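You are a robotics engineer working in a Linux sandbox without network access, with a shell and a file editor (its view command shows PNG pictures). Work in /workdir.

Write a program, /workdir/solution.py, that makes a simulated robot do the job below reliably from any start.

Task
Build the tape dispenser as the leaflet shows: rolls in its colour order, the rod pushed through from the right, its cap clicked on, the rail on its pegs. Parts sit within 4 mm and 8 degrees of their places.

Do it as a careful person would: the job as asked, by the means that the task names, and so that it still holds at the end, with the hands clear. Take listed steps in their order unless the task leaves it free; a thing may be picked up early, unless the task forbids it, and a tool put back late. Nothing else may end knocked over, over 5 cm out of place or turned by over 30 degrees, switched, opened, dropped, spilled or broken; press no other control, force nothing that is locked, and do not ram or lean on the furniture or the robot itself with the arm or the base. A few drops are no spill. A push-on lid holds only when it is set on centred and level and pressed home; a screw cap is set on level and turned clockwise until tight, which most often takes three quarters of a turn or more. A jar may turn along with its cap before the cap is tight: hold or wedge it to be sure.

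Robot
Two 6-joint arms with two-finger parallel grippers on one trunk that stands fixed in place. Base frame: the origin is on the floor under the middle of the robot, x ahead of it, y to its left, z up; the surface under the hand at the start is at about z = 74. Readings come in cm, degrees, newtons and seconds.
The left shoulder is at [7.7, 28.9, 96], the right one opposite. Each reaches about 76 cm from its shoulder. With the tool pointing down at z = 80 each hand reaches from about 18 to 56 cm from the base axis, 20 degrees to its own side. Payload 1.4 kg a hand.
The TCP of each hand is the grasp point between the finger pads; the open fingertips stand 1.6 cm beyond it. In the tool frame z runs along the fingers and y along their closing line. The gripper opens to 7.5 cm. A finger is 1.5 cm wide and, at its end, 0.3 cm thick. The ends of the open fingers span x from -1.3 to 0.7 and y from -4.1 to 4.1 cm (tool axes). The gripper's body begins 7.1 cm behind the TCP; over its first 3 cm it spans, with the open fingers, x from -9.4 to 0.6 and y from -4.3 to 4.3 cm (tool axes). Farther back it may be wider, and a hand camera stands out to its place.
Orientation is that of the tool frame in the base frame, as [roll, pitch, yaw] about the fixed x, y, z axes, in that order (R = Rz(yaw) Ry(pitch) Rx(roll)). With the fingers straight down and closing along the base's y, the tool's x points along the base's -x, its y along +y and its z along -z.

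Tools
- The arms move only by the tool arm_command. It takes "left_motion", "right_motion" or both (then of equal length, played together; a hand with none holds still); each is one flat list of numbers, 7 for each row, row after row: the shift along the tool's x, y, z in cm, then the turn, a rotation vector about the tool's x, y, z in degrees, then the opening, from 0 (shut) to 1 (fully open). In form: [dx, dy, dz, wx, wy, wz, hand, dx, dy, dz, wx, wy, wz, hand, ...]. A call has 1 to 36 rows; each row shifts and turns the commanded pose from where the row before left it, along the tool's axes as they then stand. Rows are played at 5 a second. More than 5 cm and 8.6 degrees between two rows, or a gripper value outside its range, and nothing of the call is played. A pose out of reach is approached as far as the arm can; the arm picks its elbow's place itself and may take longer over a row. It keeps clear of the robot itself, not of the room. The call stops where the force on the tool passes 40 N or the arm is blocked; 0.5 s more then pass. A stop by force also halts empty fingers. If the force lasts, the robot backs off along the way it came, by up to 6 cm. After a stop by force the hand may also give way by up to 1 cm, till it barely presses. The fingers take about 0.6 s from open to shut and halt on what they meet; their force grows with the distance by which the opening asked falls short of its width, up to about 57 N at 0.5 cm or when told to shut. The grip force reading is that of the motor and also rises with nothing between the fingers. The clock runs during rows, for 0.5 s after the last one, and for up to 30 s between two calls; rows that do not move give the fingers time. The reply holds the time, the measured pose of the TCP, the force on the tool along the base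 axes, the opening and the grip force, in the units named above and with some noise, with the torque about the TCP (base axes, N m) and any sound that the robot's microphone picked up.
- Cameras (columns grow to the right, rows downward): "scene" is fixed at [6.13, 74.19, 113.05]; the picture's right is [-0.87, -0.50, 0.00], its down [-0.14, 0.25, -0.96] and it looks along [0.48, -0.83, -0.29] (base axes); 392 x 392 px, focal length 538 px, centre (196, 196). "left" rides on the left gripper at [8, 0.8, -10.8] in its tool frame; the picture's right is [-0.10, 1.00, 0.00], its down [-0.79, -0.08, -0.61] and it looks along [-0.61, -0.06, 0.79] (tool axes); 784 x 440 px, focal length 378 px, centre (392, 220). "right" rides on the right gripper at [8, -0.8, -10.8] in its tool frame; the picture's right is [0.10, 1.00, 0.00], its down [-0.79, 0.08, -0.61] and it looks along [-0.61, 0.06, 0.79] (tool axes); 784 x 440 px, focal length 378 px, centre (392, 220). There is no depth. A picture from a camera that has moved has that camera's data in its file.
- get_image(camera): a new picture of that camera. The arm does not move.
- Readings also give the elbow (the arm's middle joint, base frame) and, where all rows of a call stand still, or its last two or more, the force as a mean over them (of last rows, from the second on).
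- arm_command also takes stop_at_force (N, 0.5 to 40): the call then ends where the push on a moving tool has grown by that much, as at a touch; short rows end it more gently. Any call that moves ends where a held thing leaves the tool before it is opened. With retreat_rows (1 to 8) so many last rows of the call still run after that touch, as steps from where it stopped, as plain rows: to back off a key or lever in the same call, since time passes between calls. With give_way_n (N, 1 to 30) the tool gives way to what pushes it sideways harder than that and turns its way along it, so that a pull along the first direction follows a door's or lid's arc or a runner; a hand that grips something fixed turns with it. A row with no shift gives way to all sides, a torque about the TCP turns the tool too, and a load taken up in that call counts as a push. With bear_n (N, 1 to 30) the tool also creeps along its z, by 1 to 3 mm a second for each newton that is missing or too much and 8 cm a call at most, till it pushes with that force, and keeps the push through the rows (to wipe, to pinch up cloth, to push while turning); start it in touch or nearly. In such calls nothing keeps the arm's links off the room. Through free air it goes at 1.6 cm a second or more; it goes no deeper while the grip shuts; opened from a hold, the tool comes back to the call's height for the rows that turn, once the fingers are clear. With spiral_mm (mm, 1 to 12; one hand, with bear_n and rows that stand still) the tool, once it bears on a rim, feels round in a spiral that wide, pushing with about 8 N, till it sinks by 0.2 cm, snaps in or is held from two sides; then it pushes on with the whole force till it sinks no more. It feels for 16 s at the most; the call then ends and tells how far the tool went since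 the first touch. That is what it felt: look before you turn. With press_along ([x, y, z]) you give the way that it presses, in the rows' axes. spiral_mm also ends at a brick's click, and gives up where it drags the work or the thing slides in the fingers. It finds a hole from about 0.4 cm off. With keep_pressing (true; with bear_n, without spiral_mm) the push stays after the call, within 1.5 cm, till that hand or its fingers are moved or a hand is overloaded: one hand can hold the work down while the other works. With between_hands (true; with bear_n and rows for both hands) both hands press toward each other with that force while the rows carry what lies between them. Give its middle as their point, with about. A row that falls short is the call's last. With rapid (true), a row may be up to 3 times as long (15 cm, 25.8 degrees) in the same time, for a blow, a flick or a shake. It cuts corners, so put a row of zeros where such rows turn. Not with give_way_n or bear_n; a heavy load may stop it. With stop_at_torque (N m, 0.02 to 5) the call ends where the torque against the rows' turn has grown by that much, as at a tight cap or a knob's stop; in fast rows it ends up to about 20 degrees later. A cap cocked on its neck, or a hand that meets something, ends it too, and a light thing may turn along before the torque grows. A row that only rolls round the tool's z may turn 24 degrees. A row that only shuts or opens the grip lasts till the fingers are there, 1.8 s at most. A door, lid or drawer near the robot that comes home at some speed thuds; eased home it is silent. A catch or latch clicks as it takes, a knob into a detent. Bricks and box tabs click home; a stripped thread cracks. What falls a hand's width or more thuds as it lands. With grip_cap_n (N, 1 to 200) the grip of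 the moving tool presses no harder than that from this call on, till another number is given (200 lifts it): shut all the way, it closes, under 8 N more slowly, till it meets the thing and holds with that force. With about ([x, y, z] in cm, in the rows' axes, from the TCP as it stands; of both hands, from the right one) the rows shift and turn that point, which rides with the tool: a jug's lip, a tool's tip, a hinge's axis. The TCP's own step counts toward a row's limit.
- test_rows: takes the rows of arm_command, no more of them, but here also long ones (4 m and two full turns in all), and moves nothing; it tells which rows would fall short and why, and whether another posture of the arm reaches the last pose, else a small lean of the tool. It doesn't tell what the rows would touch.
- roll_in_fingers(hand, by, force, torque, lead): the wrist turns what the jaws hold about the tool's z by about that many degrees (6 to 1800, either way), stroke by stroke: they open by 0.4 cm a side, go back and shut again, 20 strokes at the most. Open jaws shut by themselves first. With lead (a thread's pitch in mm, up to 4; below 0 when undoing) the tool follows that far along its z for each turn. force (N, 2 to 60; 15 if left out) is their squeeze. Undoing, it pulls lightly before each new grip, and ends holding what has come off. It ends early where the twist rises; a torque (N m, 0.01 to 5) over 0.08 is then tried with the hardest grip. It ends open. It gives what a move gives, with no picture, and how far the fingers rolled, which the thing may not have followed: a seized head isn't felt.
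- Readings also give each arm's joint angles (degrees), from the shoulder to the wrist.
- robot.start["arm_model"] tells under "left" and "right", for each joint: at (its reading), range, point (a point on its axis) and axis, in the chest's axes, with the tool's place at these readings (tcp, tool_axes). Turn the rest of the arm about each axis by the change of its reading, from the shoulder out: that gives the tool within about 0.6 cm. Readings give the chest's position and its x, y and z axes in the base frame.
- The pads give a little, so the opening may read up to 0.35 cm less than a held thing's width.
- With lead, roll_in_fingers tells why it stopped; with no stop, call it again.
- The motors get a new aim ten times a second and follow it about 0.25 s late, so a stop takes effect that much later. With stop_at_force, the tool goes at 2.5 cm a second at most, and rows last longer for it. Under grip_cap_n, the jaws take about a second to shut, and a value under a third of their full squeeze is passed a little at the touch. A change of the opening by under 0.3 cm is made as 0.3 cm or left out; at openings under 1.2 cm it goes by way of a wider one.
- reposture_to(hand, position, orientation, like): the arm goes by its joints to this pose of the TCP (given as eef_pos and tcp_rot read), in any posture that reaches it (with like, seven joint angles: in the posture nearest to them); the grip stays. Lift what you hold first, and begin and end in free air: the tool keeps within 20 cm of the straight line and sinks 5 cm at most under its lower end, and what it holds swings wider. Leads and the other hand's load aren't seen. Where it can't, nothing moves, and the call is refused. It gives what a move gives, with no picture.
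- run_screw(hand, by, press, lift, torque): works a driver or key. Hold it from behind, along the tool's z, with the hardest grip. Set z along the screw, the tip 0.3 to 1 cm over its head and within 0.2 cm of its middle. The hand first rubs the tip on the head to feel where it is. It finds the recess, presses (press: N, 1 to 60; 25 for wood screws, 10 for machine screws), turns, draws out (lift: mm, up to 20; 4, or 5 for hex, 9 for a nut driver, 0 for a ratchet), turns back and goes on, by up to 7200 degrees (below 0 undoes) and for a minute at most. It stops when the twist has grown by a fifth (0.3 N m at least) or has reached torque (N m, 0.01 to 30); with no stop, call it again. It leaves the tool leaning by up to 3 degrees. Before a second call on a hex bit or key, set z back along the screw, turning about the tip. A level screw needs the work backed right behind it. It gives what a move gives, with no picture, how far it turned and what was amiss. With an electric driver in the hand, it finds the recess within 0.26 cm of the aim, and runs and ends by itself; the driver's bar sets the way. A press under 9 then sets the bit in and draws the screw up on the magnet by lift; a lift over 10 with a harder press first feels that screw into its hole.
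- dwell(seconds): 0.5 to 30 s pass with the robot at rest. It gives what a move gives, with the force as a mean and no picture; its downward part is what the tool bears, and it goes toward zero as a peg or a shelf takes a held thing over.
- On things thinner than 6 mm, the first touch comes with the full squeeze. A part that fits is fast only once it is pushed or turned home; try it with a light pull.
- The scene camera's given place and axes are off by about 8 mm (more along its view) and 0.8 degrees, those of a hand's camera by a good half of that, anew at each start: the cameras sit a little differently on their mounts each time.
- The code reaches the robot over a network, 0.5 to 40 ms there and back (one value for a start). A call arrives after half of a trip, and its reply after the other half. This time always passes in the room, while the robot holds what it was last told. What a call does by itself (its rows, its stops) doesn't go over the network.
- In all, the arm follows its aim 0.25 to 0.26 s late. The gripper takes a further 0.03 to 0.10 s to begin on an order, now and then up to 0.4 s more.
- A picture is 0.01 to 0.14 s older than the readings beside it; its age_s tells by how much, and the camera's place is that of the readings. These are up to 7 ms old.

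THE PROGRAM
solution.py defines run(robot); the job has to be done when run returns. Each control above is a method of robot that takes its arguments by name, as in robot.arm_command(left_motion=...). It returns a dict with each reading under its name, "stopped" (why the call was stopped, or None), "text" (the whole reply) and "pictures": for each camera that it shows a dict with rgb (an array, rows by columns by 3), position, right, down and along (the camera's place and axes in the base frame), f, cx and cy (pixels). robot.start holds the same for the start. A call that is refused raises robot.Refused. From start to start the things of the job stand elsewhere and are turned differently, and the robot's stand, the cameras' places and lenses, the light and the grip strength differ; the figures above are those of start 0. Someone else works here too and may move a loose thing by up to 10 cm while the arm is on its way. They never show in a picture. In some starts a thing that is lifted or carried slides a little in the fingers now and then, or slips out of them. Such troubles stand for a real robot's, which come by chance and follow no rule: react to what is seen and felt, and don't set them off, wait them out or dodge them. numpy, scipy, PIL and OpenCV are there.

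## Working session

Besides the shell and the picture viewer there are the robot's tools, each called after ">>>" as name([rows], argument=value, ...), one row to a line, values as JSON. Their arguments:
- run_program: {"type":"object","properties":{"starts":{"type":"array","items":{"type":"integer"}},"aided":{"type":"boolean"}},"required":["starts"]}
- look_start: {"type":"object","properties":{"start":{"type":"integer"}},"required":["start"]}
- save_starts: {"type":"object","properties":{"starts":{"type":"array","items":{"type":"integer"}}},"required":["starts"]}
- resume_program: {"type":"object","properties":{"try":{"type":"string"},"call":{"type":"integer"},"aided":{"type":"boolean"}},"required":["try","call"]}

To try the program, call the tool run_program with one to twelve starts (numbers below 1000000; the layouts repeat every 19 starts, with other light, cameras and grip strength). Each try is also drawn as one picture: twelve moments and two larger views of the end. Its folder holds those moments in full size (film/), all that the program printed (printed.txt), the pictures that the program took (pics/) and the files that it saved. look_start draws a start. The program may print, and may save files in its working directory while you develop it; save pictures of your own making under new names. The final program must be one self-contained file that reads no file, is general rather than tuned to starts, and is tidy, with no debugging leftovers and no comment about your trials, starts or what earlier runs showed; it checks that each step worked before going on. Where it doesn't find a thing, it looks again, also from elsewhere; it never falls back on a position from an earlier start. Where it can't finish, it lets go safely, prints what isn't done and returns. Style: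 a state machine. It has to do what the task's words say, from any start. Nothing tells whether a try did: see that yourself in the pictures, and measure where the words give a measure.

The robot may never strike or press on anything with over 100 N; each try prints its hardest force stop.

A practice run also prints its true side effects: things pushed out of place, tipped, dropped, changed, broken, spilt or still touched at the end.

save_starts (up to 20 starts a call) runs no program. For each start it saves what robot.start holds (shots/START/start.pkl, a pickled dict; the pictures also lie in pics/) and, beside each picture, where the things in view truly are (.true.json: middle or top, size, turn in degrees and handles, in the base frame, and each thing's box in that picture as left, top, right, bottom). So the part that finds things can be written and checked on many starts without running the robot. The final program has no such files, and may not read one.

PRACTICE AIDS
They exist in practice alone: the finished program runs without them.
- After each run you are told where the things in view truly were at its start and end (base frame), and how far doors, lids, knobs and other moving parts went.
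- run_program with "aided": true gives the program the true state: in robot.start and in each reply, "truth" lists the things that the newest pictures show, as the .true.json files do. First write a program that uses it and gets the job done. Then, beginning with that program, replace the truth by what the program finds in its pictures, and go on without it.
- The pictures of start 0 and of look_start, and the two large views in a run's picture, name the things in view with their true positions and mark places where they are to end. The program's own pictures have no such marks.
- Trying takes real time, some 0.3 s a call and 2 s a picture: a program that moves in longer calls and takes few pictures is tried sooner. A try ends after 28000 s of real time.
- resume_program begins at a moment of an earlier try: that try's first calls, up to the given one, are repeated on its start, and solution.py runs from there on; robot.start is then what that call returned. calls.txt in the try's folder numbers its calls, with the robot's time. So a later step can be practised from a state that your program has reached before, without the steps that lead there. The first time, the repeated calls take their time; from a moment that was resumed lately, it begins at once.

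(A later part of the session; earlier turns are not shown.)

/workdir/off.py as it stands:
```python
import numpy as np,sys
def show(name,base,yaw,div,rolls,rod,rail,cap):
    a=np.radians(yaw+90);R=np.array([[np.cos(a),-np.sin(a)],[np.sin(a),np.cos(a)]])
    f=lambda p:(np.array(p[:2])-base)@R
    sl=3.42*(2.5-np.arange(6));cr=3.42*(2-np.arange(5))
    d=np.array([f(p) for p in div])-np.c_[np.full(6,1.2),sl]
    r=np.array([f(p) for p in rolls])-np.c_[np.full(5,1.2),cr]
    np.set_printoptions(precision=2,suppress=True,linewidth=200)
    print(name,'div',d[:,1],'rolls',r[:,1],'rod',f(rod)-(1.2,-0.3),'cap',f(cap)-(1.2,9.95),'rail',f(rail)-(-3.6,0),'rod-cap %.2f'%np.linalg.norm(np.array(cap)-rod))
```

View /workdir/v/a.png

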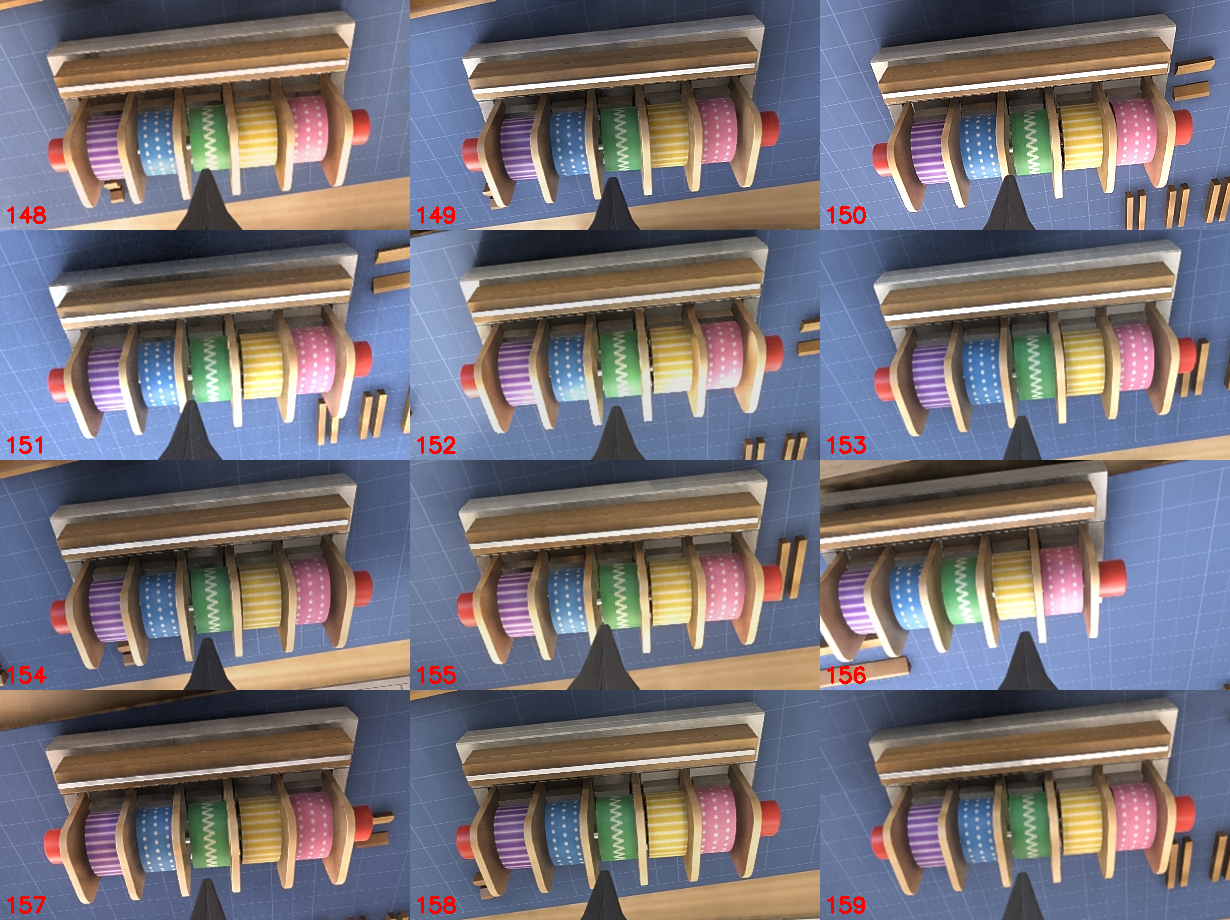

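View /workdir/runs/096_start157/film.png

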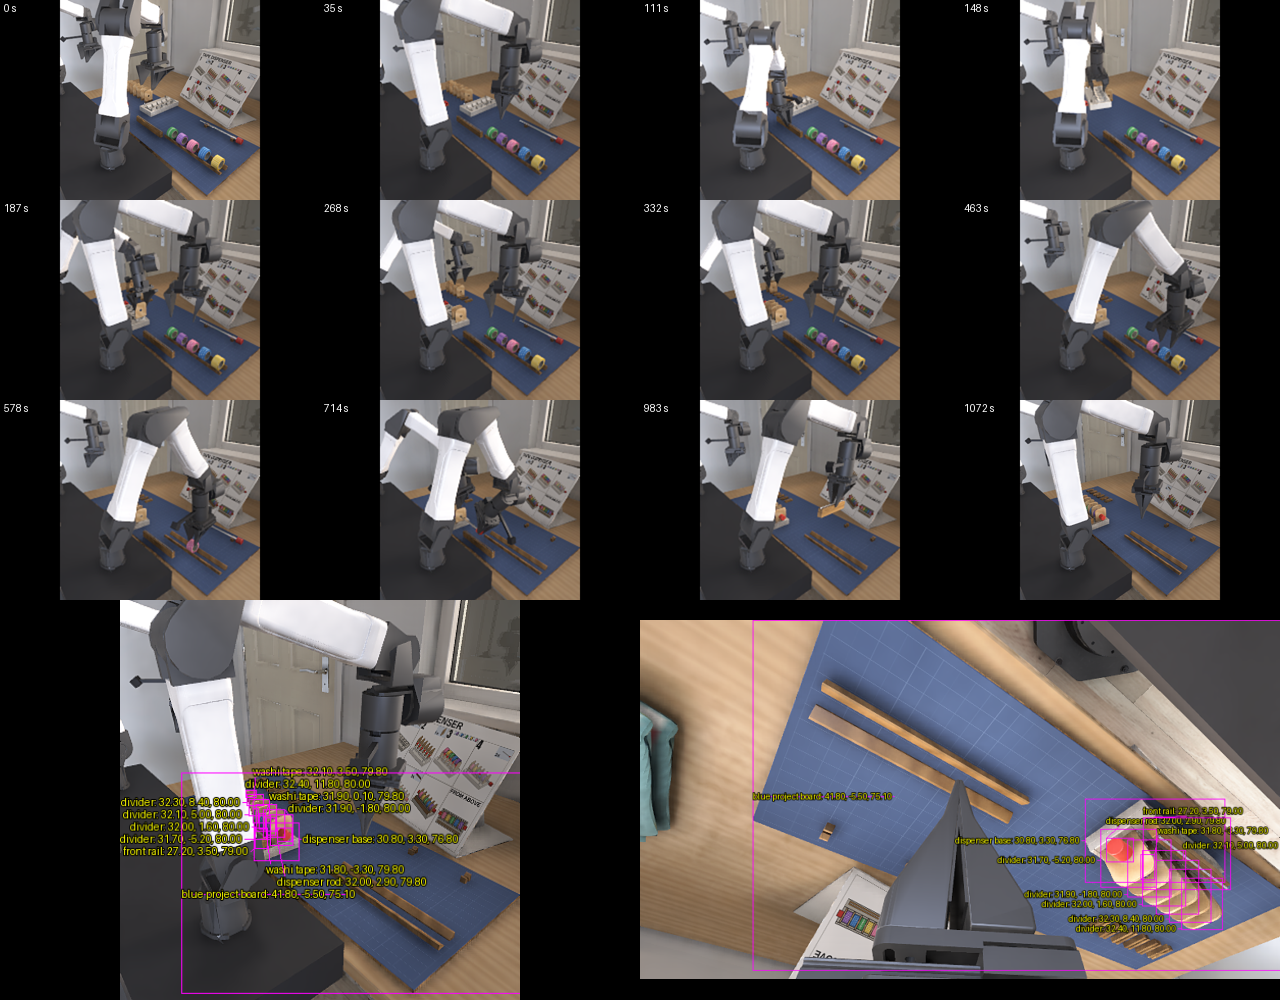

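```bash
cd /workdir && md5sum solution.py final_096.py && wc -l solution.py && python3 lint.py; ls; cat o96.py; python3 o96.py
```

```text
5dcc33bd80d9d1dfd3bfe41563639b0b  solution.py
5dcc33bd80d9d1dfd3bfe41563639b0b  final_096.py
2337 solution.py
unused local candidates score
undefined set() 2337 lines
build.py
camstat.py
core.py
core_old.py
dbg.py
dims.py
e1.py
ed1.py
ed10.py
ed11.py
ed12.py
ed13.py
ed2.py
ed3.py
ed4.py
ed5.py
ed6.py
ed7.py
ed8.py
ed9.py
fake.py
fin.py
final_065.py
final_087.py
final_096.py
final_try.py
fit1.py
fl.sh
grid.py
kin.py
kv.py
ld.py
lg.sh
lib0.py
lib1.py
lint.py
meas.py
mont.py
o87.py
o96.py
off.py
ov.py
p11.py
pics
plot.py
prep.py
prep2.py
r1.py
r2.py
runs
shots
slides.py
solution.py
src
src_bak1
src_bak10
src_bak2
src_bak3
src_bak4
src_bak5
src_bak6
src_bak7
src_bak8
src_bak9
start0
t1.py
t10.py
t11.py
t12.py
t13.py
t14.py
t15.py
t16.py
t17.py
t18.py
t19.py
t2.py
t20.py
t21.py
t22.py
t23.py
t24.py
t25.py
t26.py
t27.py
t28.py
t29.py
t3.py
t30.py
t31.py
t32.py
t33.py
t34.py
t35.py
t36.py
t37.py
t38.py
t39.py
t4.py
t40.py
t41.py
t42.py
t43.py
t44.py
t45.py
t46.py
t47.py
t48.py
t49.py
t5.py
t50.py
t51.py
t52.py
t53.py
t54.py
t55.py
t56.py
t57.py
t6.py
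t60.py
t61.pkl
t61.py
t62.py
t63.py
t64.py
t65.py
t65a.pkl
t65b.pkl
t66.py
t67.py
t68.py
t69.py
t7.py
t70.py
t71.py
t72.py
t73.py
t74.pkl
t74.py
t75.py
t76.py
t77.py
t78.py
t79.py
t8.py
t80.py
t81.py
t82.py
t83.py
t84.py
t85.py
t86.py
t87.py
t88.py
t89.py
t9.py
t90.py
t91.py
t92.py
t93.py
t94.py
t95.py
t96.py
t97.py
v
why.py
x1.py
x10.py
x2.py
x3.py
x4.py
x5.py
x6.py
x7.py
x8.py
x9.py
xboard.py
xbump.py
xdeep.py
xdev.py
xdrop.py
xf.py
xland.py
xrail.py
xrec.py
xs.py
xstop.py
from off import show
show(148,(37.4,2.8),-94,[(39.3,11.2),(39.1,7.8),(38.8,4.4),(38.5,1),(38.3,-2.4),(38,-5.7)],[(39.2,9.3),(38.9,6.1),(38.6,2.9),(38.4,-.5),(38.1,-3.9)],(38.8,2.3),(33.8,3.1),(39.6,12.5))
show(149,(37,3.5),-93,[(38.7,11.9),(38.5,8.4),(38.3,5.2),(38.2,1.7),(38,-1.7),(37.8,-5.1)],[(38.5,9.9),(38.4,6.8),(38.2,3.6),(38,.2),(37.9,-3.2)],(38.3,3),(33.4,3.6),(38.9,13.2))
show(150,(32.1,.3),-93,[(33.8,8.7),(33.6,5.3),(33.5,1.9),(33.3,-1.4),(33.1,-4.8),(32.9,-8.3)],[(33.7,7.2),(33.5,3.8),(33.3,.4),(33.1,-3),(32.9,-6.3)],(33.4,-.1),(28.5,.5),(33.9,10.1))
show(151,(29.5,-.4),-95,[(31.5,7.9),(31.2,4.6),(30.9,1.2),(30.6,-2.2),(30.3,-5.6),(29.9,-9)],[(31.3,6.3),(31,3),(30.7,-.3),(30.4,-3.7),(30.1,-7.1)],(30.8,-1),(25.9,-.1),(31.7,9.2))
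show(152,(32.2,2.2),-93,[(33.9,10.6),(33.7,7.2),(33.5,3.8),(33.3,.4),(33.1,-3),(32.9,-6.4)],[(33.8,8.8),(33.6,5.6),(33.4,2.3),(33.1,-1.1),(32.9,-4.5)],(33.5,1.7),(28.6,2.4),(34.1,12))
show(153,(33.4,2.3),-95,[(35.4,10.6),(35.1,7.2),(34.8,3.9),(34.5,.5),(34.2,-2.9),(33.8,-6.3)],[(35.2,8.7),(34.9,5.6),(34.6,2.3),(34.3,-1.1),(33.9,-4.5)],(34.7,1.7),(29.8,2.5),(35.7,11.9))
show(154,(37,2.4),-95,[(39,10.8),(38.7,7.4),(38.4,4.1),(38.1,.7),(37.8,-2.7),(37.4,-6.1)],[(38.8,8.9),(38.5,5.8),(38.2,2.6),(38,-.9),(37.6,-4.2)],(38.3,1.9),(33.4,2.7),(39.3,12.1))
show(155,(37.7,2.8),-95,[(39.6,11.1),(39.3,7.8),(39.1,4.4),(38.8,1.1),(38.4,-2.3),(38.2,-5.7)],[(39.5,9.6),(39.2,6.3),(38.9,2.9),(38.7,-.5),(38.3,-3.9)],(38.8,2.3),(34.1,3.1),(39.7,12.5))
show(156,(27.7,3.8),-94,[(29.5,12.1),(29.3,8.8),(29,5.4),(28.8,2),(28.6,-1.4),(28.4,-4.8)],[(29.3,10.3),(29.1,7.2),(28.9,3.9),(28.7,.5),(28.4,-2.9)],(29,3.3),(24.1,4),(29.7,13.5))
show(157,(30.8,3.3),-92,[(32.4,11.8),(32.3,8.4),(32.1,5),(32,1.6),(31.9,-1.8),(31.7,-5.2)],[(32.3,10.1),(32.1,6.8),(32.1,3.5),(31.9,.1),(31.8,-3.3)],(32,2.9),(27.2,3.5),(32.5,13.1))
show(158,(38.1,1.8),-95,[(40.1,10.2),(39.8,6.7),(39.5,3.4),(39.2,0),(38.9,-3.4),(38.6,-6.8)],[(39.9,8.2),(39.6,5.2),(39.3,1.9),(39,-1.5),(38.7,-4.9)],(39.4,1.3),(34.5,2.1),(40.4,11.5))
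show(159,(30.5,1.9),-95,[(32.4,10.3),(32.1,6.9),(31.9,3.5),(31.6,.1),(31.3,-3.2),(31,-6.7)],[(32.3,8.8),(32,5.4),(31.7,2),(31.4,-1.4),(31.1,-4.8)],(31.8,1.6),(26.9,2.2),(32.7,11.8))
148 div [-0.04 -0.02 -0.02 -0.01  0.01  0.11] rolls [-0.23 -0.02  0.18  0.2   0.21] rod [ 0.23 -0.1 ] cap [ 0.32 -0.12] rail [-0.01  0.05] rod-cap 10.23
149 div [-0.07 -0.16  0.06 -0.02 -0.01  0.  ] rolls [-0.37 -0.05  0.16  0.18  0.2 ] rod [ 0.12 -0.13] cap [ 0.19 -0.16] rail [-0.   -0.09] rod-cap 10.22
150 div [-0.07 -0.06 -0.04  0.08  0.09  0.  ] rolls [0.13 0.15 0.16 0.18 0.29] rod [ 0.12 -0.03] cap [ 0.08 -0.07] rail [-0.01  0.01] rod-cap 10.21
151 div [-0.11 -0.    0.01  0.01  0.02  0.02] rolls [-0.01  0.1   0.2   0.21  0.22] rod [ 0.15 -0.18] cap [ 0.15 -0.19] rail [-0.01 -0.01] rod-cap 10.24
152 div [-0.07 -0.06 -0.04 -0.03 -0.02 -0.  ] rolls [-0.17  0.05  0.16  0.17  0.19] rod [ 0.12 -0.13] cap [ 0.18 -0.06] rail [-0.01  0.01] rod-cap 10.32
153 div [-0.11 -0.1   0.01  0.01  0.02  0.02] rolls [-0.31 -0.    0.1   0.11  0.11] rod [ 0.15 -0.18] cap [ 0.25 -0.19] rail [-0.   -0.11] rod-cap 10.25
154 div [-0.01 -0.    0.11  0.11  0.12  0.12] rolls [-0.21  0.1   0.3   0.22  0.32] rod [ 0.14 -0.08] cap [ 0.25 -0.09] rail [-0.01 -0.01] rod-cap 10.25
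155 div [-0.12 -0.01  0.01  0.11  0.11  0.13] rolls [0.09 0.2  0.2  0.22 0.22] rod [-0.06 -0.1 ] cap [-0.05 -0.11] rail [-0.01 -0.01] rod-cap 10.24
156 div [-0.14 -0.03 -0.02 -0.01  0.01  0.02] rolls [-0.24  0.07  0.18  0.2   0.21] rod [ 0.13 -0.11] cap [ 0.12 -0.13] rail [-0.01 -0.05] rod-cap 10.22
157 div [0.   0.02 0.03 0.05 0.07 0.09] rolls [0.01 0.12 0.25 0.26 0.28] rod [ 0.01 -0.06] cap [ 0.16 -0.1 ] rail [-0.    0.07] rod-cap 10.21
158 div [-0.01 -0.1   0.01  0.01  0.02  0.03] rolls [-0.31  0.1   0.2   0.21  0.22] rod [ 0.14 -0.08] cap [ 0.25 -0.09] rail [-0.01 -0.01] rod-cap 10.25
159 div [-0.02 -0.01  0.01  0.01  0.12  0.03] rolls [0.19 0.2  0.2  0.21 0.22] rod [0.12 0.11] cap [0.13 0.1 ] rail [-0.01 -0.01] rod-cap 10.24
```

```bash
cd /workdir && ls -d */ | head -50; ls tries 2>/dev/null | tail -20; grep -n "is not seen to sit" solution.py
```

```text
pics/
runs/
shots/
src/
src_bak1/
src_bak10/
src_bak2/
src_bak3/
src_bak4/
src_bak5/
src_bak6/
src_bak7/
src_bak8/
src_bak9/
start0/
v/
2253:        self.faults = ["the %s is not seen to sit in its place" % part.name for part in self.parts if part in doubtful]
```

```bash
cd /workdir && cat off.py; wc -l src/*; wc -c solution.py; cat src/a_head*; ls runs | tail -15
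```

```text
import numpy as np,sys
def show(name,base,yaw,div,rolls,rod,rail,cap):
    a=np.radians(yaw+90);R=np.array([[np.cos(a),-np.sin(a)],[np.sin(a),np.cos(a)]])
    f=lambda p:(np.array(p[:2])-base)@R
    sl=3.42*(2.5-np.arange(6));cr=3.42*(2-np.arange(5))
    d=np.array([f(p) for p in div])-np.c_[np.full(6,1.2),sl]
    r=np.array([f(p) for p in rolls])-np.c_[np.full(5,1.2),cr]
    np.set_printoptions(precision=2,suppress=True,linewidth=200)
    print(name,'div',d[:,1],'rolls',r[:,1],'rod',f(rod)-(1.2,-0.3),'cap',f(cap)-(1.2,9.95),'rail',f(rail)-(-3.6,0),'rod-cap %.2f'%np.linalg.norm(np.array(cap)-rod))
   190 src/a_head.py
   155 src/b_kin.py
   257 src/c_view.py
   173 src/d_fit.py
   135 src/e_parts.py
   333 src/f_arm.py
    86 src/g_find.py
   203 src/h_scene.py
   354 src/i_hands.py
   494 src/j_job.py
  2380 total
117001 solution.py
"""Builds the washi tape dispenser from its leaflet with two soft arms.

All lengths are in cm. Work is done in the frame of the blue board: origin in the middle of
its top, x away from the robot, y to the left. The board's printed grid gives the true pose
of a hand camera in every picture, and the parts are located by fitting their outlines.
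"""
import collections
import contextlib
import itertools

import cv2
import numpy as np
from scipy.spatial import ConvexHull

EYE = np.eye(3)
X, Y, Z = EYE


np.set_printoptions(precision=2, suppress=True, linewidth=200)  #dev
LOG, KEEP, TRACE = [], [], []  #dev
def note(*a): LOG.append(" ".join("%.2f" % x if isinstance(x, float) else str(x) for x in a))  #dev
class Trouble(Exception):
    """A step did not work; the state machine looks again and decides what to do."""


# ---------------------------------------------------------------- geometry

def cross(a, b):
    return np.array([a[1] * b[2] - a[2] * b[1], a[2] * b[0] - a[0] * b[2], a[0] * b[1] - a[1] * b[0]])


def unit(v):
    return v / max(np.linalg.norm(v), 1e-12)


def turn(w):
    """Rotation matrix of a rotation vector in radians."""
    return cv2.Rodrigues(np.asarray(w, float))[0]


def rotvec(R):
    w = np.array([R[2, 1] - R[1, 2], R[0, 2] - R[2, 0], R[1, 0] - R[0, 1]]) / 2
    s, c = np.linalg.norm(w), (np.trace(R) - 1) / 2
    if s < 1e-3 and c < 0:
        return cv2.Rodrigues(np.ascontiguousarray(R))[0].ravel()
    return w * (np.arctan2(s, c) / s if s > 1e-9 else 1.0)


def frame(R=EYE, p=(0, 0, 0)):
    T = np.eye(4)
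    T[:3, :3], T[:3, 3] = R, p
    return T


def shift(x=0.0, y=0.0, z=0.0):
    return frame(p=(x, y, z))


def spin(axis, degrees):
    return frame(turn(np.asarray(axis) * np.radians(degrees)))


def flat(x, y, yaw, z=0.0):
    return shift(x, y, z) @ spin(Z, yaw)


def inverse(T):
    return frame(T[:3, :3].T, -T[:3, :3].T @ T[:3, 3])


def apply(T, points):
    return np.asarray(points, float) @ T[:3, :3].T + T[:3, 3]


def difference(A, B):
    """Shift and rotation vector, in the outer axes, that take pose A to pose B."""
    return np.concatenate([B[:3, 3] - A[:3, 3], rotvec(B[:3, :3] @ A[:3, :3].T)])


def nudge(T, d):
    return frame(turn(d[3:]) @ T[:3, :3], T[:3, 3] + d[:3])


def apart(A, B):
    """Distance in cm and angle in degrees between two poses."""
    d = difference(A, B)
    return np.linalg.norm(d[:3]), np.degrees(np.linalg.norm(d[3:]))


def between(A, B, speed):
    """Poses on the straight way from A to B, one for each row of a move at that speed in cm/s."""
    way, (far, angle) = difference(A, B), apart(A, B)
    return [nudge(A, s * way) for s in np.linspace(0, 1, int(max(far * 5 / speed, angle / 4)) + 2)[1:]]


def yaw_of(T):
    return np.degrees(np.arctan2(-T[0, 1], T[1, 1]))


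def levelled(T):
    """The pose turned about its own y axis till its x axis is level."""
    return T @ spin(Y, np.degrees(np.arctan2(T[2, 0], T[2, 2])))


def wrap(degrees, period=360.0):
    return (degrees + period / 2) % period - period / 2


def angle_about(axis, a, b):
    return np.arctan2(axis @ cross(a, b), a @ b - (a @ axis) * (b @ axis))


def square_up(M):
    u, _, v = np.linalg.svd(np.asarray(M, float))
    return u @ v


def box(x, y, z):
    return np.array(list(itertools.product(x, y, z)), float)


def ring(radius, y, count=24, centre=(0.0, 0.0)):
    """Points of a circle about an axis along y."""
    a = np.arange(count) * 2 * np.pi / count
    return np.c_[centre[0] + radius * np.cos(a), np.full(count, y), centre[1] + radius * np.sin(a)]


def drum(radius, y0, y1, count=24):
    return np.vstack([ring(radius, y0, count), ring(radius, y1, count)])


class Solid:
    """A convex body."""

    def __init__(self, points):
        points = np.asarray(points, float)
        hull = ConvexHull(points)
        self.points = points[hull.vertices]
        self.planes = np.unique(hull.equations.round(5), axis=0)
        self.centre = self.points.mean(0)
        self.radius = np.linalg.norm(self.points - self.centre, axis=1).max()
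        edges = [points[hull.simplices[i, k - 1]] - points[hull.simplices[i, k - 2]]
                 for i, row in enumerate(hull.neighbors) for k, j in enumerate(row)
                 if hull.equations[i, :3] @ hull.equations[j, :3] < 0.9999]
        directions = []
        for edge in map(unit, sorted(edges, key=lambda e: -e @ e)):
            if len(directions) < 6 and all(abs(edge @ d) < 0.999 for d in directions):
                directions.append(edge)
        self.directions = np.array(directions)

    def gap(self, other, pose):
        """Lower bound of the distance to another body at a pose in this one's frame; negative in overlap."""
        R = pose[:3, :3]
        crossed = np.cross(self.directions[:, None], other.directions @ R.T).reshape(-1, 3)
        lengths = np.linalg.norm(crossed, axis=1)
        points = apply(pose, other.points)
        axes = np.vstack([self.planes[:, :3], other.planes[:, :3] @ R.T, unit(points.mean(0) - self.centre),
                          crossed[lengths > 0.05] / lengths[lengths > 0.05, None]])
        mine, theirs = self.points @ axes.T, points @ axes.T
        return max((theirs.min(0) - mine.max(0)).max(), (mine.min(0) - theirs.max(0)).max())

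    def blocks(self, eye, points, margin):
        """Which of the sight lines from the eye to the points pass through the body."""
        height = self.planes[:, :3] @ eye + self.planes[:, 3] - margin
        rate = (points - eye) @ self.planes[:, :3].T
        t = -height / np.where(np.abs(rate) < 1e-9, 1e-9, rate)
        enter = np.where(rate < 0, t, 0).max(1)
        leave = np.where(rate >= 0, t, 1).min(1)
        return enter < leave


def clearance(these, those, enough=3.0):
    """The least distance between two lists of (solid, pose), or `enough` if it is more."""
    if not these or not those:
        return enough
    a, b = (np.array([[*apply(T, s.centre), s.radius] for s, T in group]) for group in (these, those))
    bounds = np.linalg.norm(a[:, None, :3] - b[:, :3], axis=2) - a[:, None, 3] - b[:, 3]
    least = enough
    for i, j in zip(*np.unravel_index(np.argsort(bounds, axis=None), bounds.shape)):
        if bounds[i, j] >= least:
            break
        relative = inverse(these[i][1]) @ those[j][1]
        for one, other, T in ((these[i][0], those[j][0], relative), (those[j][0], these[i][0], inverse(relative))):
            if (one.planes @ np.r_[apply(T, other.centre), 1]).max() - other.radius >= least:
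                break
        else:
            least = min(least, these[i][0].gap(those[j][0], relative))
    return least


093_start140
094_start140
095_start133
096_start148
096_start149
096_start150
096_start151
096_start152
096_start153
096_start154
096_start155
096_start156
096_start157
096_start158
096_start159
```

```bash
cd /workdir && cat src/j_job*
```

```text
# ---------------------------------------------------------------- the job

# Stations of the left hand, mirrored for the right: distance from the robot, place along the board, yaw and pitch.
BEARINGS = ((26, 26, 0, -5), (27, 34, 0, -5), (27, 18, 10, 0), (32, 38, 0, 0), (30, 42, -20, 0))
SURVEY = ((25, 8, -15, 0), (33, 18, -90, 0), (37, 33, -15, -10), (32, 42, -90, -5), (26, 28, 0, -5))
SEARCH = ((22, 14, -40, -20), (36, 8, 0, -10), (36, 24, -30, -10), (24, 36, 20, -15))
ROD_SHOWN = shift(0, -21, 2) @ ROD_SEAT
SITE_YAW = -5   # spares the right wrist while it holds the rod far out


class Job(Hands):
    """One method for each state."""

    def __init__(self, robot):
        super().__init__(robot)
        self.robot, self.start, self.order = robot, robot.start, None
        self.based = self.homed = self.clicked = self.checked = False
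        self.drag, self.faults = 0.0, []
        self.head_grasp = Grasp(0, self.right, pinch((0, -10, -0.4), 90, 40, -12), 2.4, 4.0)
        self.cap_grasp = Grasp(0, self.left, pinch((0, 0.3, -0.4), -90, 45), 2.4, 4.0)

    def get_bearings(self):
        """Ties both hand cameras to the board."""
        for arm in self.arms:
            arm.find_mount(View(self.start["pictures"][arm.hand]))
        self.lookouts = []
        for arm in self.arms:
            for x, y, yaw, pitch in BEARINGS:
                pose = shift(x, y * arm.side, 99) @ tool_axes(yaw * arm.side, pitch)
                arm.swing(arm.kin.inverse(pose), opening=0 if arm.mount is not None else OPEN)
                view = self.look(arm)
                if view.fixed:
                    self.lookouts.append(view)
                    break
            else:
                raise Trouble("the %s camera does not find the board" % arm.hand)
        return "survey"

    def roaming(self):
        """The arms that hold nothing that is built in, or too long to be swung about."""
        return [arm for arm in self.arms if not arm.load or arm.load.seat is None and arm.load is not self.rod]

    def survey(self):
        """Looks over the whole board with the free hands and finds every part."""
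        views, self.lookouts = self.lookouts, []
        for arm in self.roaming():
            self.park(arm)
        for stations, least, margin in ((SURVEY, 0.6, 0), (SEARCH, 0.5, 10)):
            for arm in self.roaming():
                for x, y, yaw, pitch in stations:
                    point = shift(self.spot(x, 0)[0, 3], y * arm.side, 24 if arm.load else 20)
                    with contextlib.suppress(Trouble):
                        posture = self.nearest(arm, point @ tool_axes(yaw * arm.side, pitch))
                        self.travel(arm, posture, None if arm.load else 0)
                        views += [view for view in [self.look(arm)] if view.fixed]
                self.park(arm)
            self.check_parts(views)
            self.search(views, least, margin)
            if not self.lost():
                break
        else:
            raise Trouble("the %s is not to be seen" % self.lost()[0].name)
        self.racks = self.racks or [(Solid(part.rack), flat(*part.pose[:2, 3], yaw_of(part.pose)))
                                    for part in self.parts if part.rack is not None]

    def read_leaflet(self):
        """Reads the colour order from the leaflet behind the board."""
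        stations = (self.right, -14, 30), (self.right, -20, 26), (self.left, -6, 30), (self.left, 10, 34)
        for arm, y, distance in stations:
            self.watch(arm, (24, y, 6), 0, 35, distance, shift())
            self.order = leaflet_order(self.look(arm))
            self.park(arm)
            if self.order:
                return
        raise Trouble("the leaflet cannot be read")

    def check_parts(self, views):
        """Forgets every loose part that is not where it was, or where it was last meant to sit."""
        for part in self.parts:
            loose = part.seat is None or part is self.cap and not self.clicked
            if loose and all(arm.load is not part for arm in self.arms):
                try:
                    if part.seat is None and part.place is not None and self.base.pose is not None:
                        self.check_seat(part, part.place, views)
                    elif part.pose is not None:
                        self.relocate(part, views)
                except Trouble:
                    part.pose = part.seat = part.place = None
                    self.set_base(self.base.pose)

    def site_cost(self, pose):
        """How ill a place suits the work on the base."""
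        x, y, _ = apply(inverse(self.left.cal.robot), pose[:3, 3])
        block = BASE.at(pose)[:1]
        room = clearance(block, self.bodies([self.base, self.rail]), 2.5)
        blocked = clearance(block, RAIL.at(self.rail.pose)) < 2.5
        awkward = ((x - 32) / 4) ** 2 + ((y - 2.5) / 2.5) ** 2 + ((yaw_of(pose) - SITE_YAW) / 3) ** 2
        return awkward + (2.5 - room) ** 3 + 1.5 * blocked

    def place_base(self):
        """Brings the base square before the robot with its pegs in front; tells whether it is there."""
        sites = [self.spot(x, y, SITE_YAW) for x in range(28, 40) for y in range(0, 9)]
        costs = [self.site_cost(site) for site in sites]
        site = sites[np.argmin(costs)]
        good = self.site_cost(self.base.pose) < min(costs) + 1.2
        block = BASE.at(self.base.pose if good else site)[:1]
        note("site", site[:3, 3], min(costs), self.site_cost(self.base.pose))  #dev
        if clearance(block, RAIL.at(self.rail.pose)) < (1.8 if good else 2.5):
            spots = self.free_spots(self.rail, range(22, 46, 2), range(-30, 40, 4), (0, 180), 3.5)
            goals = [(np.dot(apart(pose, self.rail.pose), (0.03, 0.003)) + 0.1 * max(pose[0, 3] - site[0, 3], 0), pose)
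                     for pose in spots if clearance(block, RAIL.at(pose), 4) >= 3.5]
            self.convey(self.rail, self.handles(self.rail), sorted(goals, key=first)[:30], 30)
        elif not good:
            self.convey(self.base, self.handles(self.base), [(0, site)], 200)
        else:
            self.based = True

    def set_divider(self):
        """Stands the nearest divider in the rightmost free slot."""
        slot = min(y for y in SLOTS if not any(d.seat is not None and abs(d.seat[1, 3] - y) < 1 for d in self.dividers))
        part = min((d for d in self.dividers if d.seat is None), key=lambda d: d.pose[1, 3])
        seat = shift(AXIS_X, slot, AXIS_Z)
        over = shift(z=3.1) @ seat
        grasps = [Grasp(abs(pitch - 20) / 30, self.left, pinch((0, 0, 0.5), -90, pitch), 5.6, 7.0)
                  for pitch in (5, 20)]
        grasps += [Grasp(9, self.left, pinch((0, 0.2, 1), -90, 52), 5.6, 7.2)]   # for one that lies flat
        grasp = self.choose(part, grasps, [self.base.pose @ seat])
        arm = grasp.arm
        self.take(part, grasp, 30, 2.5)
        self.travel(arm, arm.joints(self.base.pose @ shift(z=0.5) @ over @ grasp.tool))
        for aside in (shift(y=y) for y in (0, 0, 0.15, -0.15, 0.28, -0.28)):
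            self.poise(arm, lambda: self.base.pose @ aside @ over, box((-2.8, 2.8), (0,), (-3.7, 0)), (0.1, 0.08, 0.3))
            if self.guide(arm, [shift(z=-0.15) @ aside @ seat], 2.5)[2] < 0.7:
                break
            self.guide(arm, [aside @ over], 3)
        else:
            raise Trouble("the divider does not go into its slot")
        self.let_go(arm, 5)
        self.check_seat(part, seat, [self.look(arm)])

    def set_roll(self):
        """Opens the gap between two loose dividers with a corner of the next roll, and lowers it into its cradle."""
        part, y = next((roll, y) for colour, y in zip(self.order[::-1], CRADLES[::-1]) for roll in self.rolls
                       if roll.name.startswith(colour) and roll.seat is None)

        def cornered(aside, height, tilt):
            return shift(AXIS_X, y + aside, TOP + height) @ spin(X, tilt) @ shift(0, 1.25, 2.2)

        over, low = cornered(-0.45, 0.7, 20), cornered(-1.25, -3.3, 0)
        grasps = [Grasp(abs(pitch - 8) / 30, self.right, pinch((0, 0, 1.35), 0, pitch), 2.5, 4.2)
                  for pitch in (-5, 8, 20, 35)]
        grasp = self.choose(part, grasps, [self.base.pose @ over, self.base.pose @ low])
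        arm = grasp.arm
        self.take(part, grasp, 15, 2.5)
        self.travel(arm, arm.joints(self.base.pose @ shift(z=0.7) @ over @ grasp.tool))
        for push in (2.1, 2.4, 2.7):
            self.poise(arm, lambda: self.base.pose @ over, [(0, -1.25, -2.2)], (0.25, 0.15, 0.25))
            opening = [cornered(-0.45, -0.55, 20), cornered(0.2 - push, -0.55, 20),
                       cornered(-push, -0.55, 0), cornered(-push, -1.3, 0)]
            if self.guide(arm, opening, 2.5)[2] < 0.6 and self.guide(arm, [cornered(-1.25, -2, 0), low], 2.5)[2] < 0.6:
                break
            arm.line(shift(z=TOP + 3.5 - (arm.pose @ arm.hold)[2, 3]) @ arm.pose)
        else:
            raise Trouble("the %s does not go between its dividers" % part.name)
        self.let_go(arm, 3)
        self.check_seat(part, shift(AXIS_X, y, ROLL_Z), [self.look(arm)])

    def row(self):
        """The built-in dividers from right to left."""
        return sorted(self.dividers, key=lambda part: part.place[1, 3])

    def take_rod(self):
        """The left hand holds the rod while the right changes from a grasp that reaches it to one that threads it."""
        if self.left.load is not self.rod:
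            grasps = [Grasp((20 - pitch + roll) / 40, self.right, pinch((0, -9.8, -0.5), 90, pitch, roll), 2.4, 4.0)
                      for pitch in (0, 10, 20) for roll in (0, 10)]
            grasp = self.choose(self.rod, grasps, [self.base.pose @ ROD_SHOWN])
            self.take(self.rod, grasp, 200, 3)
            self.travel(self.right, self.right.joints(self.base.pose @ ROD_SHOWN @ grasp.tool))
            self.sight_load(self.right, [self.look(self.right)])
            self.rod.spread = CARRIED
            self.seize(self.rod, Grasp(0, self.left, pinch((0, 7.5, -0.9), -90, 25), 1.0, 3.5), 200)
        if self.right.load:
            self.let_go(self.right, 3)
        self.seize(self.rod, self.head_grasp, 200)
        self.let_go(self.left, 3)

    def aim_rod(self):
        """Lines the rod up with the holes and feels its tip into the first."""
        arm, divider, before = self.right, self.row()[0], shift(y=-20.6) @ ROD_SEAT
        self.travel(arm, arm.joints(self.base.pose @ shift(0, -1, 0.5) @ before @ inverse(arm.hold)))
        for height in (0, 0.18, -0.18):
            self.watch(self.left, (AXIS_X, -10, AXIS_Z), -10, 20, 22)
            self.poise(arm, lambda: self.base.pose @ shift(divider.seat[0, 3] - AXIS_X, 0, height) @ before,
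                       [(0, 10.7, 0), (0, -9.7, 0)], [(0.12, 0.4, 0.12), (0.3, 0.4, 0.3)], 1.5 * Y, self.left)
            tru(self, "poised")  #dev
            if self.drive_rod(-18.5, divider, 4, height=height).short < 0.45:
                break
            self.guide(arm, [before], 3)
            self.let_go(self.left, 2.8)
        else:
            raise Trouble("the rod misses the first hole")
        self.rod.seat, self.rod.place, self.rod.spread = inverse(self.base.pose) @ self.rod.pose, ROD_SEAT, THREADED

    def steady(self, part):
        """Pinches a built-in divider by its top, which stands it upright."""
        arm = self.left
        grasp = Grasp(0, arm, pinch((0, 0, 2.5), 0, 10), 0.5, 3.0)
        if arm.load is not part:
            if arm.load:
                self.let_go(arm, 2.8)
            self.travel(arm, arm.joints(self.base.pose @ shift(z=2.8) @ part.place @ grasp.tool), grasp.opening)
            self.track_base([self.look(arm)])
            upright = self.base.pose @ part.place
            lean = (apply(part.pose, 4.5 * Z) - apply(upright, 4.5 * Z))[:2]
            self.close_on(part, grasp, upright @ grasp.tool, shift(*lean, 2.8), 200)
            tru(self, "steady")  #dev

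    def bear(self, arm, seat, sign=1):
        """A push, or pull, along the rod by the hand that holds its head or its cap."""
        middle = apply(arm.hold, (0, -9.7 if arm.load is self.rod else 0, 0))
        return Push(arm, self.base.pose @ seat @ inverse(arm.hold), middle, -sign * arm.side * self.base.pose[:3, 1])

    def sight_hands(self):
        """Looks where the base and the held parts have got to."""
        self.track_base([self.look(arm, free=not arm.load) for arm in self.arms])
        for arm in self.arms:
            if arm.load:
                self.check_grip(arm)
        tru(self, "relaxed")  #dev
        note("rod at", difference(self.base.pose @ ROD_SEAT, self.rod.pose) * [1, 1, 1, 57, 57, 57])  #dev

    def drive_rod(self, depth, divider, most, known=0.0, height=-0.05):
        """Moves the rod to so far beyond its seat while the left hand bears down on a divider, and so on the base."""
        self.steady(divider)
        sign = np.sign(depth - self.rod_depth())
        down = self.base.pose[:3, :3] @ unit(np.array([0, -0.3 * sign, -1]))
        weight = Weight(self.left, self.left.pose, self.left.hold[:3, 3], down)
        press = Press(self.bear(self.right, shift(z=height) @ ROD_SEAT, sign), weight, 4)
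        press.close(sign * depth, 1.5, most, known)
        self.sight_hands()
        return press

    def rod_depth(self):
        return (inverse(self.base.pose @ ROD_SEAT) @ self.rod.pose)[1, 3]

    def holes_passed(self):
        return int((SLOTS < ROD_SEAT[1, 3] + self.rod_depth() + 9.8).sum())

    def push_rod(self):
        """Pushes the rod through one more hole. It sits tight, and would lever a loose divider out of its slot."""
        self.hold_end(self.rod)
        passed, row = self.holes_passed(), self.row()
        depth, most = SLOTS[-1 - passed] + 1.7 - 10.7 - ROD_SEAT[1, 3], self.drag + 6 if passed else 26
        for divider in (row[max(passed - 1, 0)], row[passed]):
            press = self.drive_rod(depth, divider, most, self.drag)
            if self.holes_passed() > passed:
                self.drag = self.drag if passed else press.force
                return
            if passed:
                self.drive_rod(depth - 2.8, divider, most)
        raise Trouble("the rod does not go through a hole")

    def home_rod(self):
        """Pushes the rod a little too far, since drawing it back rights the divider that it has dragged over."""
        self.hold_end(self.rod)
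        for divider, extra in zip(self.row()[4:], (2, 5)):
            self.drive_rod(0.55, divider, self.drag + extra, self.drag)
            if self.rod_depth() > -0.15:
                break
        else:
            raise Trouble("the rod does not go home")
        for _ in range(2):
            if self.rod_depth() > 0.12:
                self.right.line(shift(*-(0.1 + self.rod_depth()) * self.base.pose[:3, 1]) @ self.right.pose, free=False)
                self.sight_hands()
        self.let_go(self.right, 3)
        self.let_go(self.left, 3)
        self.homed = True

    def headroom(self, arm, seat):
        """How far short of its seat the load must stop for the fingers to stay off the outer dividers."""
        outer = [body for y in SLOTS[[0, -1]] for body in DIVIDER.at(shift(AXIS_X, y, AXIS_Z))]
        return next(short for short in np.arange(0, 8, 0.1) if short > 7.8 or clearance(
            finger_solids(shift(y=arm.side * short) @ seat @ inverse(arm.hold), arm.width), outer, 0.1) >= 0.1)

    def hold_end(self, part):
        """Takes the built-in rod by its head, or its cap, with the hand leaning away from the dividers."""
        grasp = self.head_grasp if part is self.rod else self.cap_grasp
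        arm = grasp.arm
        if arm.load is part and self.headroom(arm, part.place) < 0.45:
            return
        if arm.load:
            self.let_go(arm, 3)
        self.seize(part, grasp, 200 if part is self.rod else 50)

    def rod_end(self):
        """The pose of the cap when it is home on the rod, as the rod lies in the last hole."""
        x, _, z = self.row()[-1].seat[:3, 3]
        return shift(x, CAP_SEAT[1, 3] + self.rod_depth(), z)

    def set_cap(self):
        """Slides the cap onto the rod's tip."""
        grasps = [Grasp(abs(36 - pitch) / 20, self.left, pinch((0, 0.35, pitch / 100 - 0.5), -90, pitch), 2.4, 4.0)
                  for pitch in (32, 36)]
        grasp = self.choose(self.cap, grasps, [self.base.pose @ CAP_SEAT])
        arm, before = grasp.arm, shift(y=2.4)
        self.hold_end(self.rod)
        self.take(self.cap, grasp, 50, 3)
        self.travel(arm, arm.joints(self.base.pose @ shift(0, 2.5, 0.5) @ before @ self.rod_end() @ grasp.tool))
        for aside in (shift(x, 0, z) for x, z in ((0, 0.18), (0, 0.38), (0, -0.1), (0.25, 0.2), (-0.25, 0.2))):
            self.poise(arm, lambda: self.base.pose @ before @ aside @ self.rod_end(), [(0, -1.1, 0)],
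                       (0.08, 0.3, 0.08), -1.5 * Y)
            tru(self, "poised")  #dev
            depth = -max(self.headroom(arm, CAP_SEAT) - 0.5 - self.rod_depth(), 0.2)
            if self.press_cap(aside @ self.rod_end(), depth, 10).short < 0.7:
                break
            self.guide(arm, [before @ self.rod_end()], 3)
        else:
            raise Trouble("the cap does not slide onto the rod")
        self.cap.seat, self.cap.place, self.cap.spread = inverse(self.base.pose) @ self.cap.pose, CAP_SEAT, CAPPED

    def press_cap(self, seat, depth, most):
        press = Press(self.bear(self.left, seat), self.bear(self.right, shift(y=self.rod_depth()) @ ROD_SEAT))
        press.close(depth, 1.4, most)
        self.clicked = press.snapped
        self.sight_hands()
        return press

    def click_cap(self):
        """Presses cap and head toward each other till the cap is heard to click."""
        self.hold_end(self.rod)
        self.hold_end(self.cap)
        self.press_cap(self.rod_end(), 1.5, 32)
        if not self.clicked:
            raise Trouble("the cap does not click")

    def set_rail(self):
        """Lowers the rail onto its pegs, watched from the side by the other hand."""
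        grasps = [Grasp(pitch / 30, arm, pinch((0, -y * arm.side, 0.55), -90 * arm.side, pitch), 1.4, 3.0)
                  for arm in self.arms for pitch, y in ((5, 0.5), (15, 1.25))]
        grasp = self.choose(self.rail, grasps, [self.base.pose @ RAIL_SEAT])
        arm, watcher, over = grasp.arm, self.other(grasp.arm), shift(z=1.9) @ RAIL_SEAT
        self.take(self.rail, grasp, 40, 2.5)
        self.travel(arm, arm.joints(self.base.pose @ shift(-1.5, 0, 1) @ over @ grasp.tool))
        self.watch(watcher, (PEG_X, PEG_Y * watcher.side, 4), -55 * watcher.side, 35, 25)
        holes = box((0,), (-PEG_Y, PEG_Y), (-1.3,))
        for aside in (shift(x, y) for x, y in ((0, 0), (0, 0), (0, 0.12), (0, -0.12), (0.12, 0), (-0.12, 0))):
            self.poise(arm, lambda: self.base.pose @ aside @ over, holes, (0.08, 0.08, 0.25), watcher=watcher)
            tru(self, "poised")  #dev
            if self.guide(arm, [shift(z=0.1) @ aside @ RAIL_SEAT], 2)[2] < 0.8:
                break
            self.guide(arm, [aside @ over], 3)
        else:
            raise Trouble("the rail misses its pegs")
        tru(self, "down")  #dev
        push = Push(arm, self.base.pose @ RAIL_SEAT @ inverse(arm.hold), arm.hold[:3, 3], -Z)
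        for most in (4, 10, 18):
            Press(push).close(0.5, 2, most)
            if push.depth > -0.35:
                break
        else:
            self.guide(arm, [over], 3)
            raise Trouble("the rail does not go down on its pegs")
        self.let_go(arm, 4, 2.0)
        self.check_seat(self.rail, RAIL_SEAT, [self.look(arm), self.look(watcher)])
        self.checked = False

    def misplaced(self, arm):
        """Measures from above all that is built in, and tells which parts are not seen to sit in their places."""
        self.watch(arm, (-1.3, 0, AXIS_Z), 0, 5, 26)
        views, parts = [self.look(arm)], set()
        self.track_base(views)
        tru(self, "inspect")  #dev
        for part in self.parts:
            if part.seat is not None:
                fit = self.fit_seat(part, views)
                far, angle = apart(self.base.pose @ part.place, fit.pose)
                note("final", part.name, difference(self.base.pose @ part.place, fit.pose) * [1, 1, 1, 57, 57, 57], fit.support, fit.count)  #dev
                if fit.support > 0.5 and part in self.rolls:
                    self.book(part, fit.pose)
                if fit.support < 0.5 or far > 0.4 or angle > 8:
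                    parts.add(part)
        return parts

    def askew(self, divider):
        """Whether a divider leans, or has let a roll stray toward it."""
        gap = min(abs(roll.seat[1, 3] - divider.place[1, 3]) for roll in self.rolls)
        return apart(divider.seat, divider.place)[1] > 2.5 or gap < PITCH / 2 - 0.3

    def inspect(self):
        """Stands leaning dividers upright, which centres the rolls too; what one camera doubts, the other looks at."""
        for arm in self.arms:
            if arm.load:
                self.let_go(arm, 4)
        self.park(self.right)
        untouched, doubtful = self.row(), self.misplaced(self.left)
        while any(map(self.askew, untouched)):
            divider = next(filter(self.askew, untouched))
            untouched.remove(divider)
            self.steady(divider)
            self.let_go(self.left, 2.8)
            doubtful = self.misplaced(self.left)
        self.park(self.left)
        if doubtful:
            doubtful &= self.misplaced(self.right)
            self.park(self.right)
        self.faults = ["the %s is not seen to sit in its place" % part.name for part in self.parts if part in doubtful]
        self.checked = True

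    def lift_clear(self, arm):
        if self.height(arm, arm.q) < 10:
            arm.line(shift(z=10.5 - self.height(arm, arm.q)) @ arm.pose)

    def recover(self):
        """Frees the hands of what is lost or built in, but for a rod that needs support, and lifts them clear."""
        for arm in self.arms:
            if arm.load and not self.holds(arm):
                if arm.load.seat is None and self.other(arm).load is not arm.load:
                    arm.load.pose = None
                arm.load = None
                arm.grip(arm.grasp.opening)
        for arm in self.arms:
            if arm.load and arm.load.seat is not None and (arm.load is not self.rod or self.homed):
                self.let_go(arm, 4)
        if self.left.load and self.left.load is self.right.load:
            self.let_go(self.left, 4)
        for arm in self.roaming():
            self.lift_clear(arm)
        return "survey"

    def give_up(self):
        """Sets down what the hands still carry, and lifts them clear."""
        for arm in self.arms:
            try:
                if arm.load and arm.load.seat is None:
                    self.put_down(arm)
            except (Trouble, self.robot.Refused) as trouble:
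                print("put_down: %s" % trouble)
            try:
                if arm.load:
                    self.let_go(arm, 4)
                self.lift_clear(arm)
            except (Trouble, self.robot.Refused) as trouble:
                print("lift_clear: %s" % trouble)

    def next_state(self):
        if not self.order:
            return "read_leaflet"
        if not self.based:
            return "place_base"
        for state, parts in (("set_divider", self.dividers), ("set_roll", self.rolls)):
            if any(part.seat is None for part in parts):
                return state
        if self.rod.seat is None:
            ready = self.right.load is self.rod and self.right.grasp is self.head_grasp and not self.left.load
            return "aim_rod" if ready else "take_rod"
        if not self.homed:
            return "push_rod" if self.holes_passed() < 5 else "home_rod"
        if self.cap.seat is None:
            return "set_cap"
        if not self.clicked:
            return "click_cap"
        if not self.checked:
            return "inspect"
        return "set_rail" if self.rail.seat is None else None

    def undone(self):
        steps = ["the %s is not built in" % part.name for part in self.parts[1:] if part.seat is None]
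        steps += ["the rod is not home"] * (not self.homed) + ["the cap is not clicked on"] * (not self.clicked)
        return list(dict.fromkeys(steps + self.faults))

    def run(self, state="get_bearings"):
        """Goes from state to state till all is done, or till one stage has taken too many tries."""
        tries = collections.Counter()
        while state:
            checkpoint(self, state)  #dev
            stage = sum(part.seat is not None for part in self.parts)
            tries[stage] += 1
            if tries[stage] > 32 or tries[stage, "troubles"] > 6:
                self.give_up()
                break
            try:
                state = getattr(self, state)() or self.next_state()
            except (Trouble, self.robot.Refused) as trouble:
                note("TROUBLE", state, trouble)  #dev
                print("%s: %s" % (state, trouble))
                tries[stage, "troubles"] += 1
                state = "recover" if state != "get_bearings" else state
        print("Not done: %s." % "; ".join(self.undone()) if self.undone() else "The dispenser is built.")


def run(robot):
    Job(robot).run()
```

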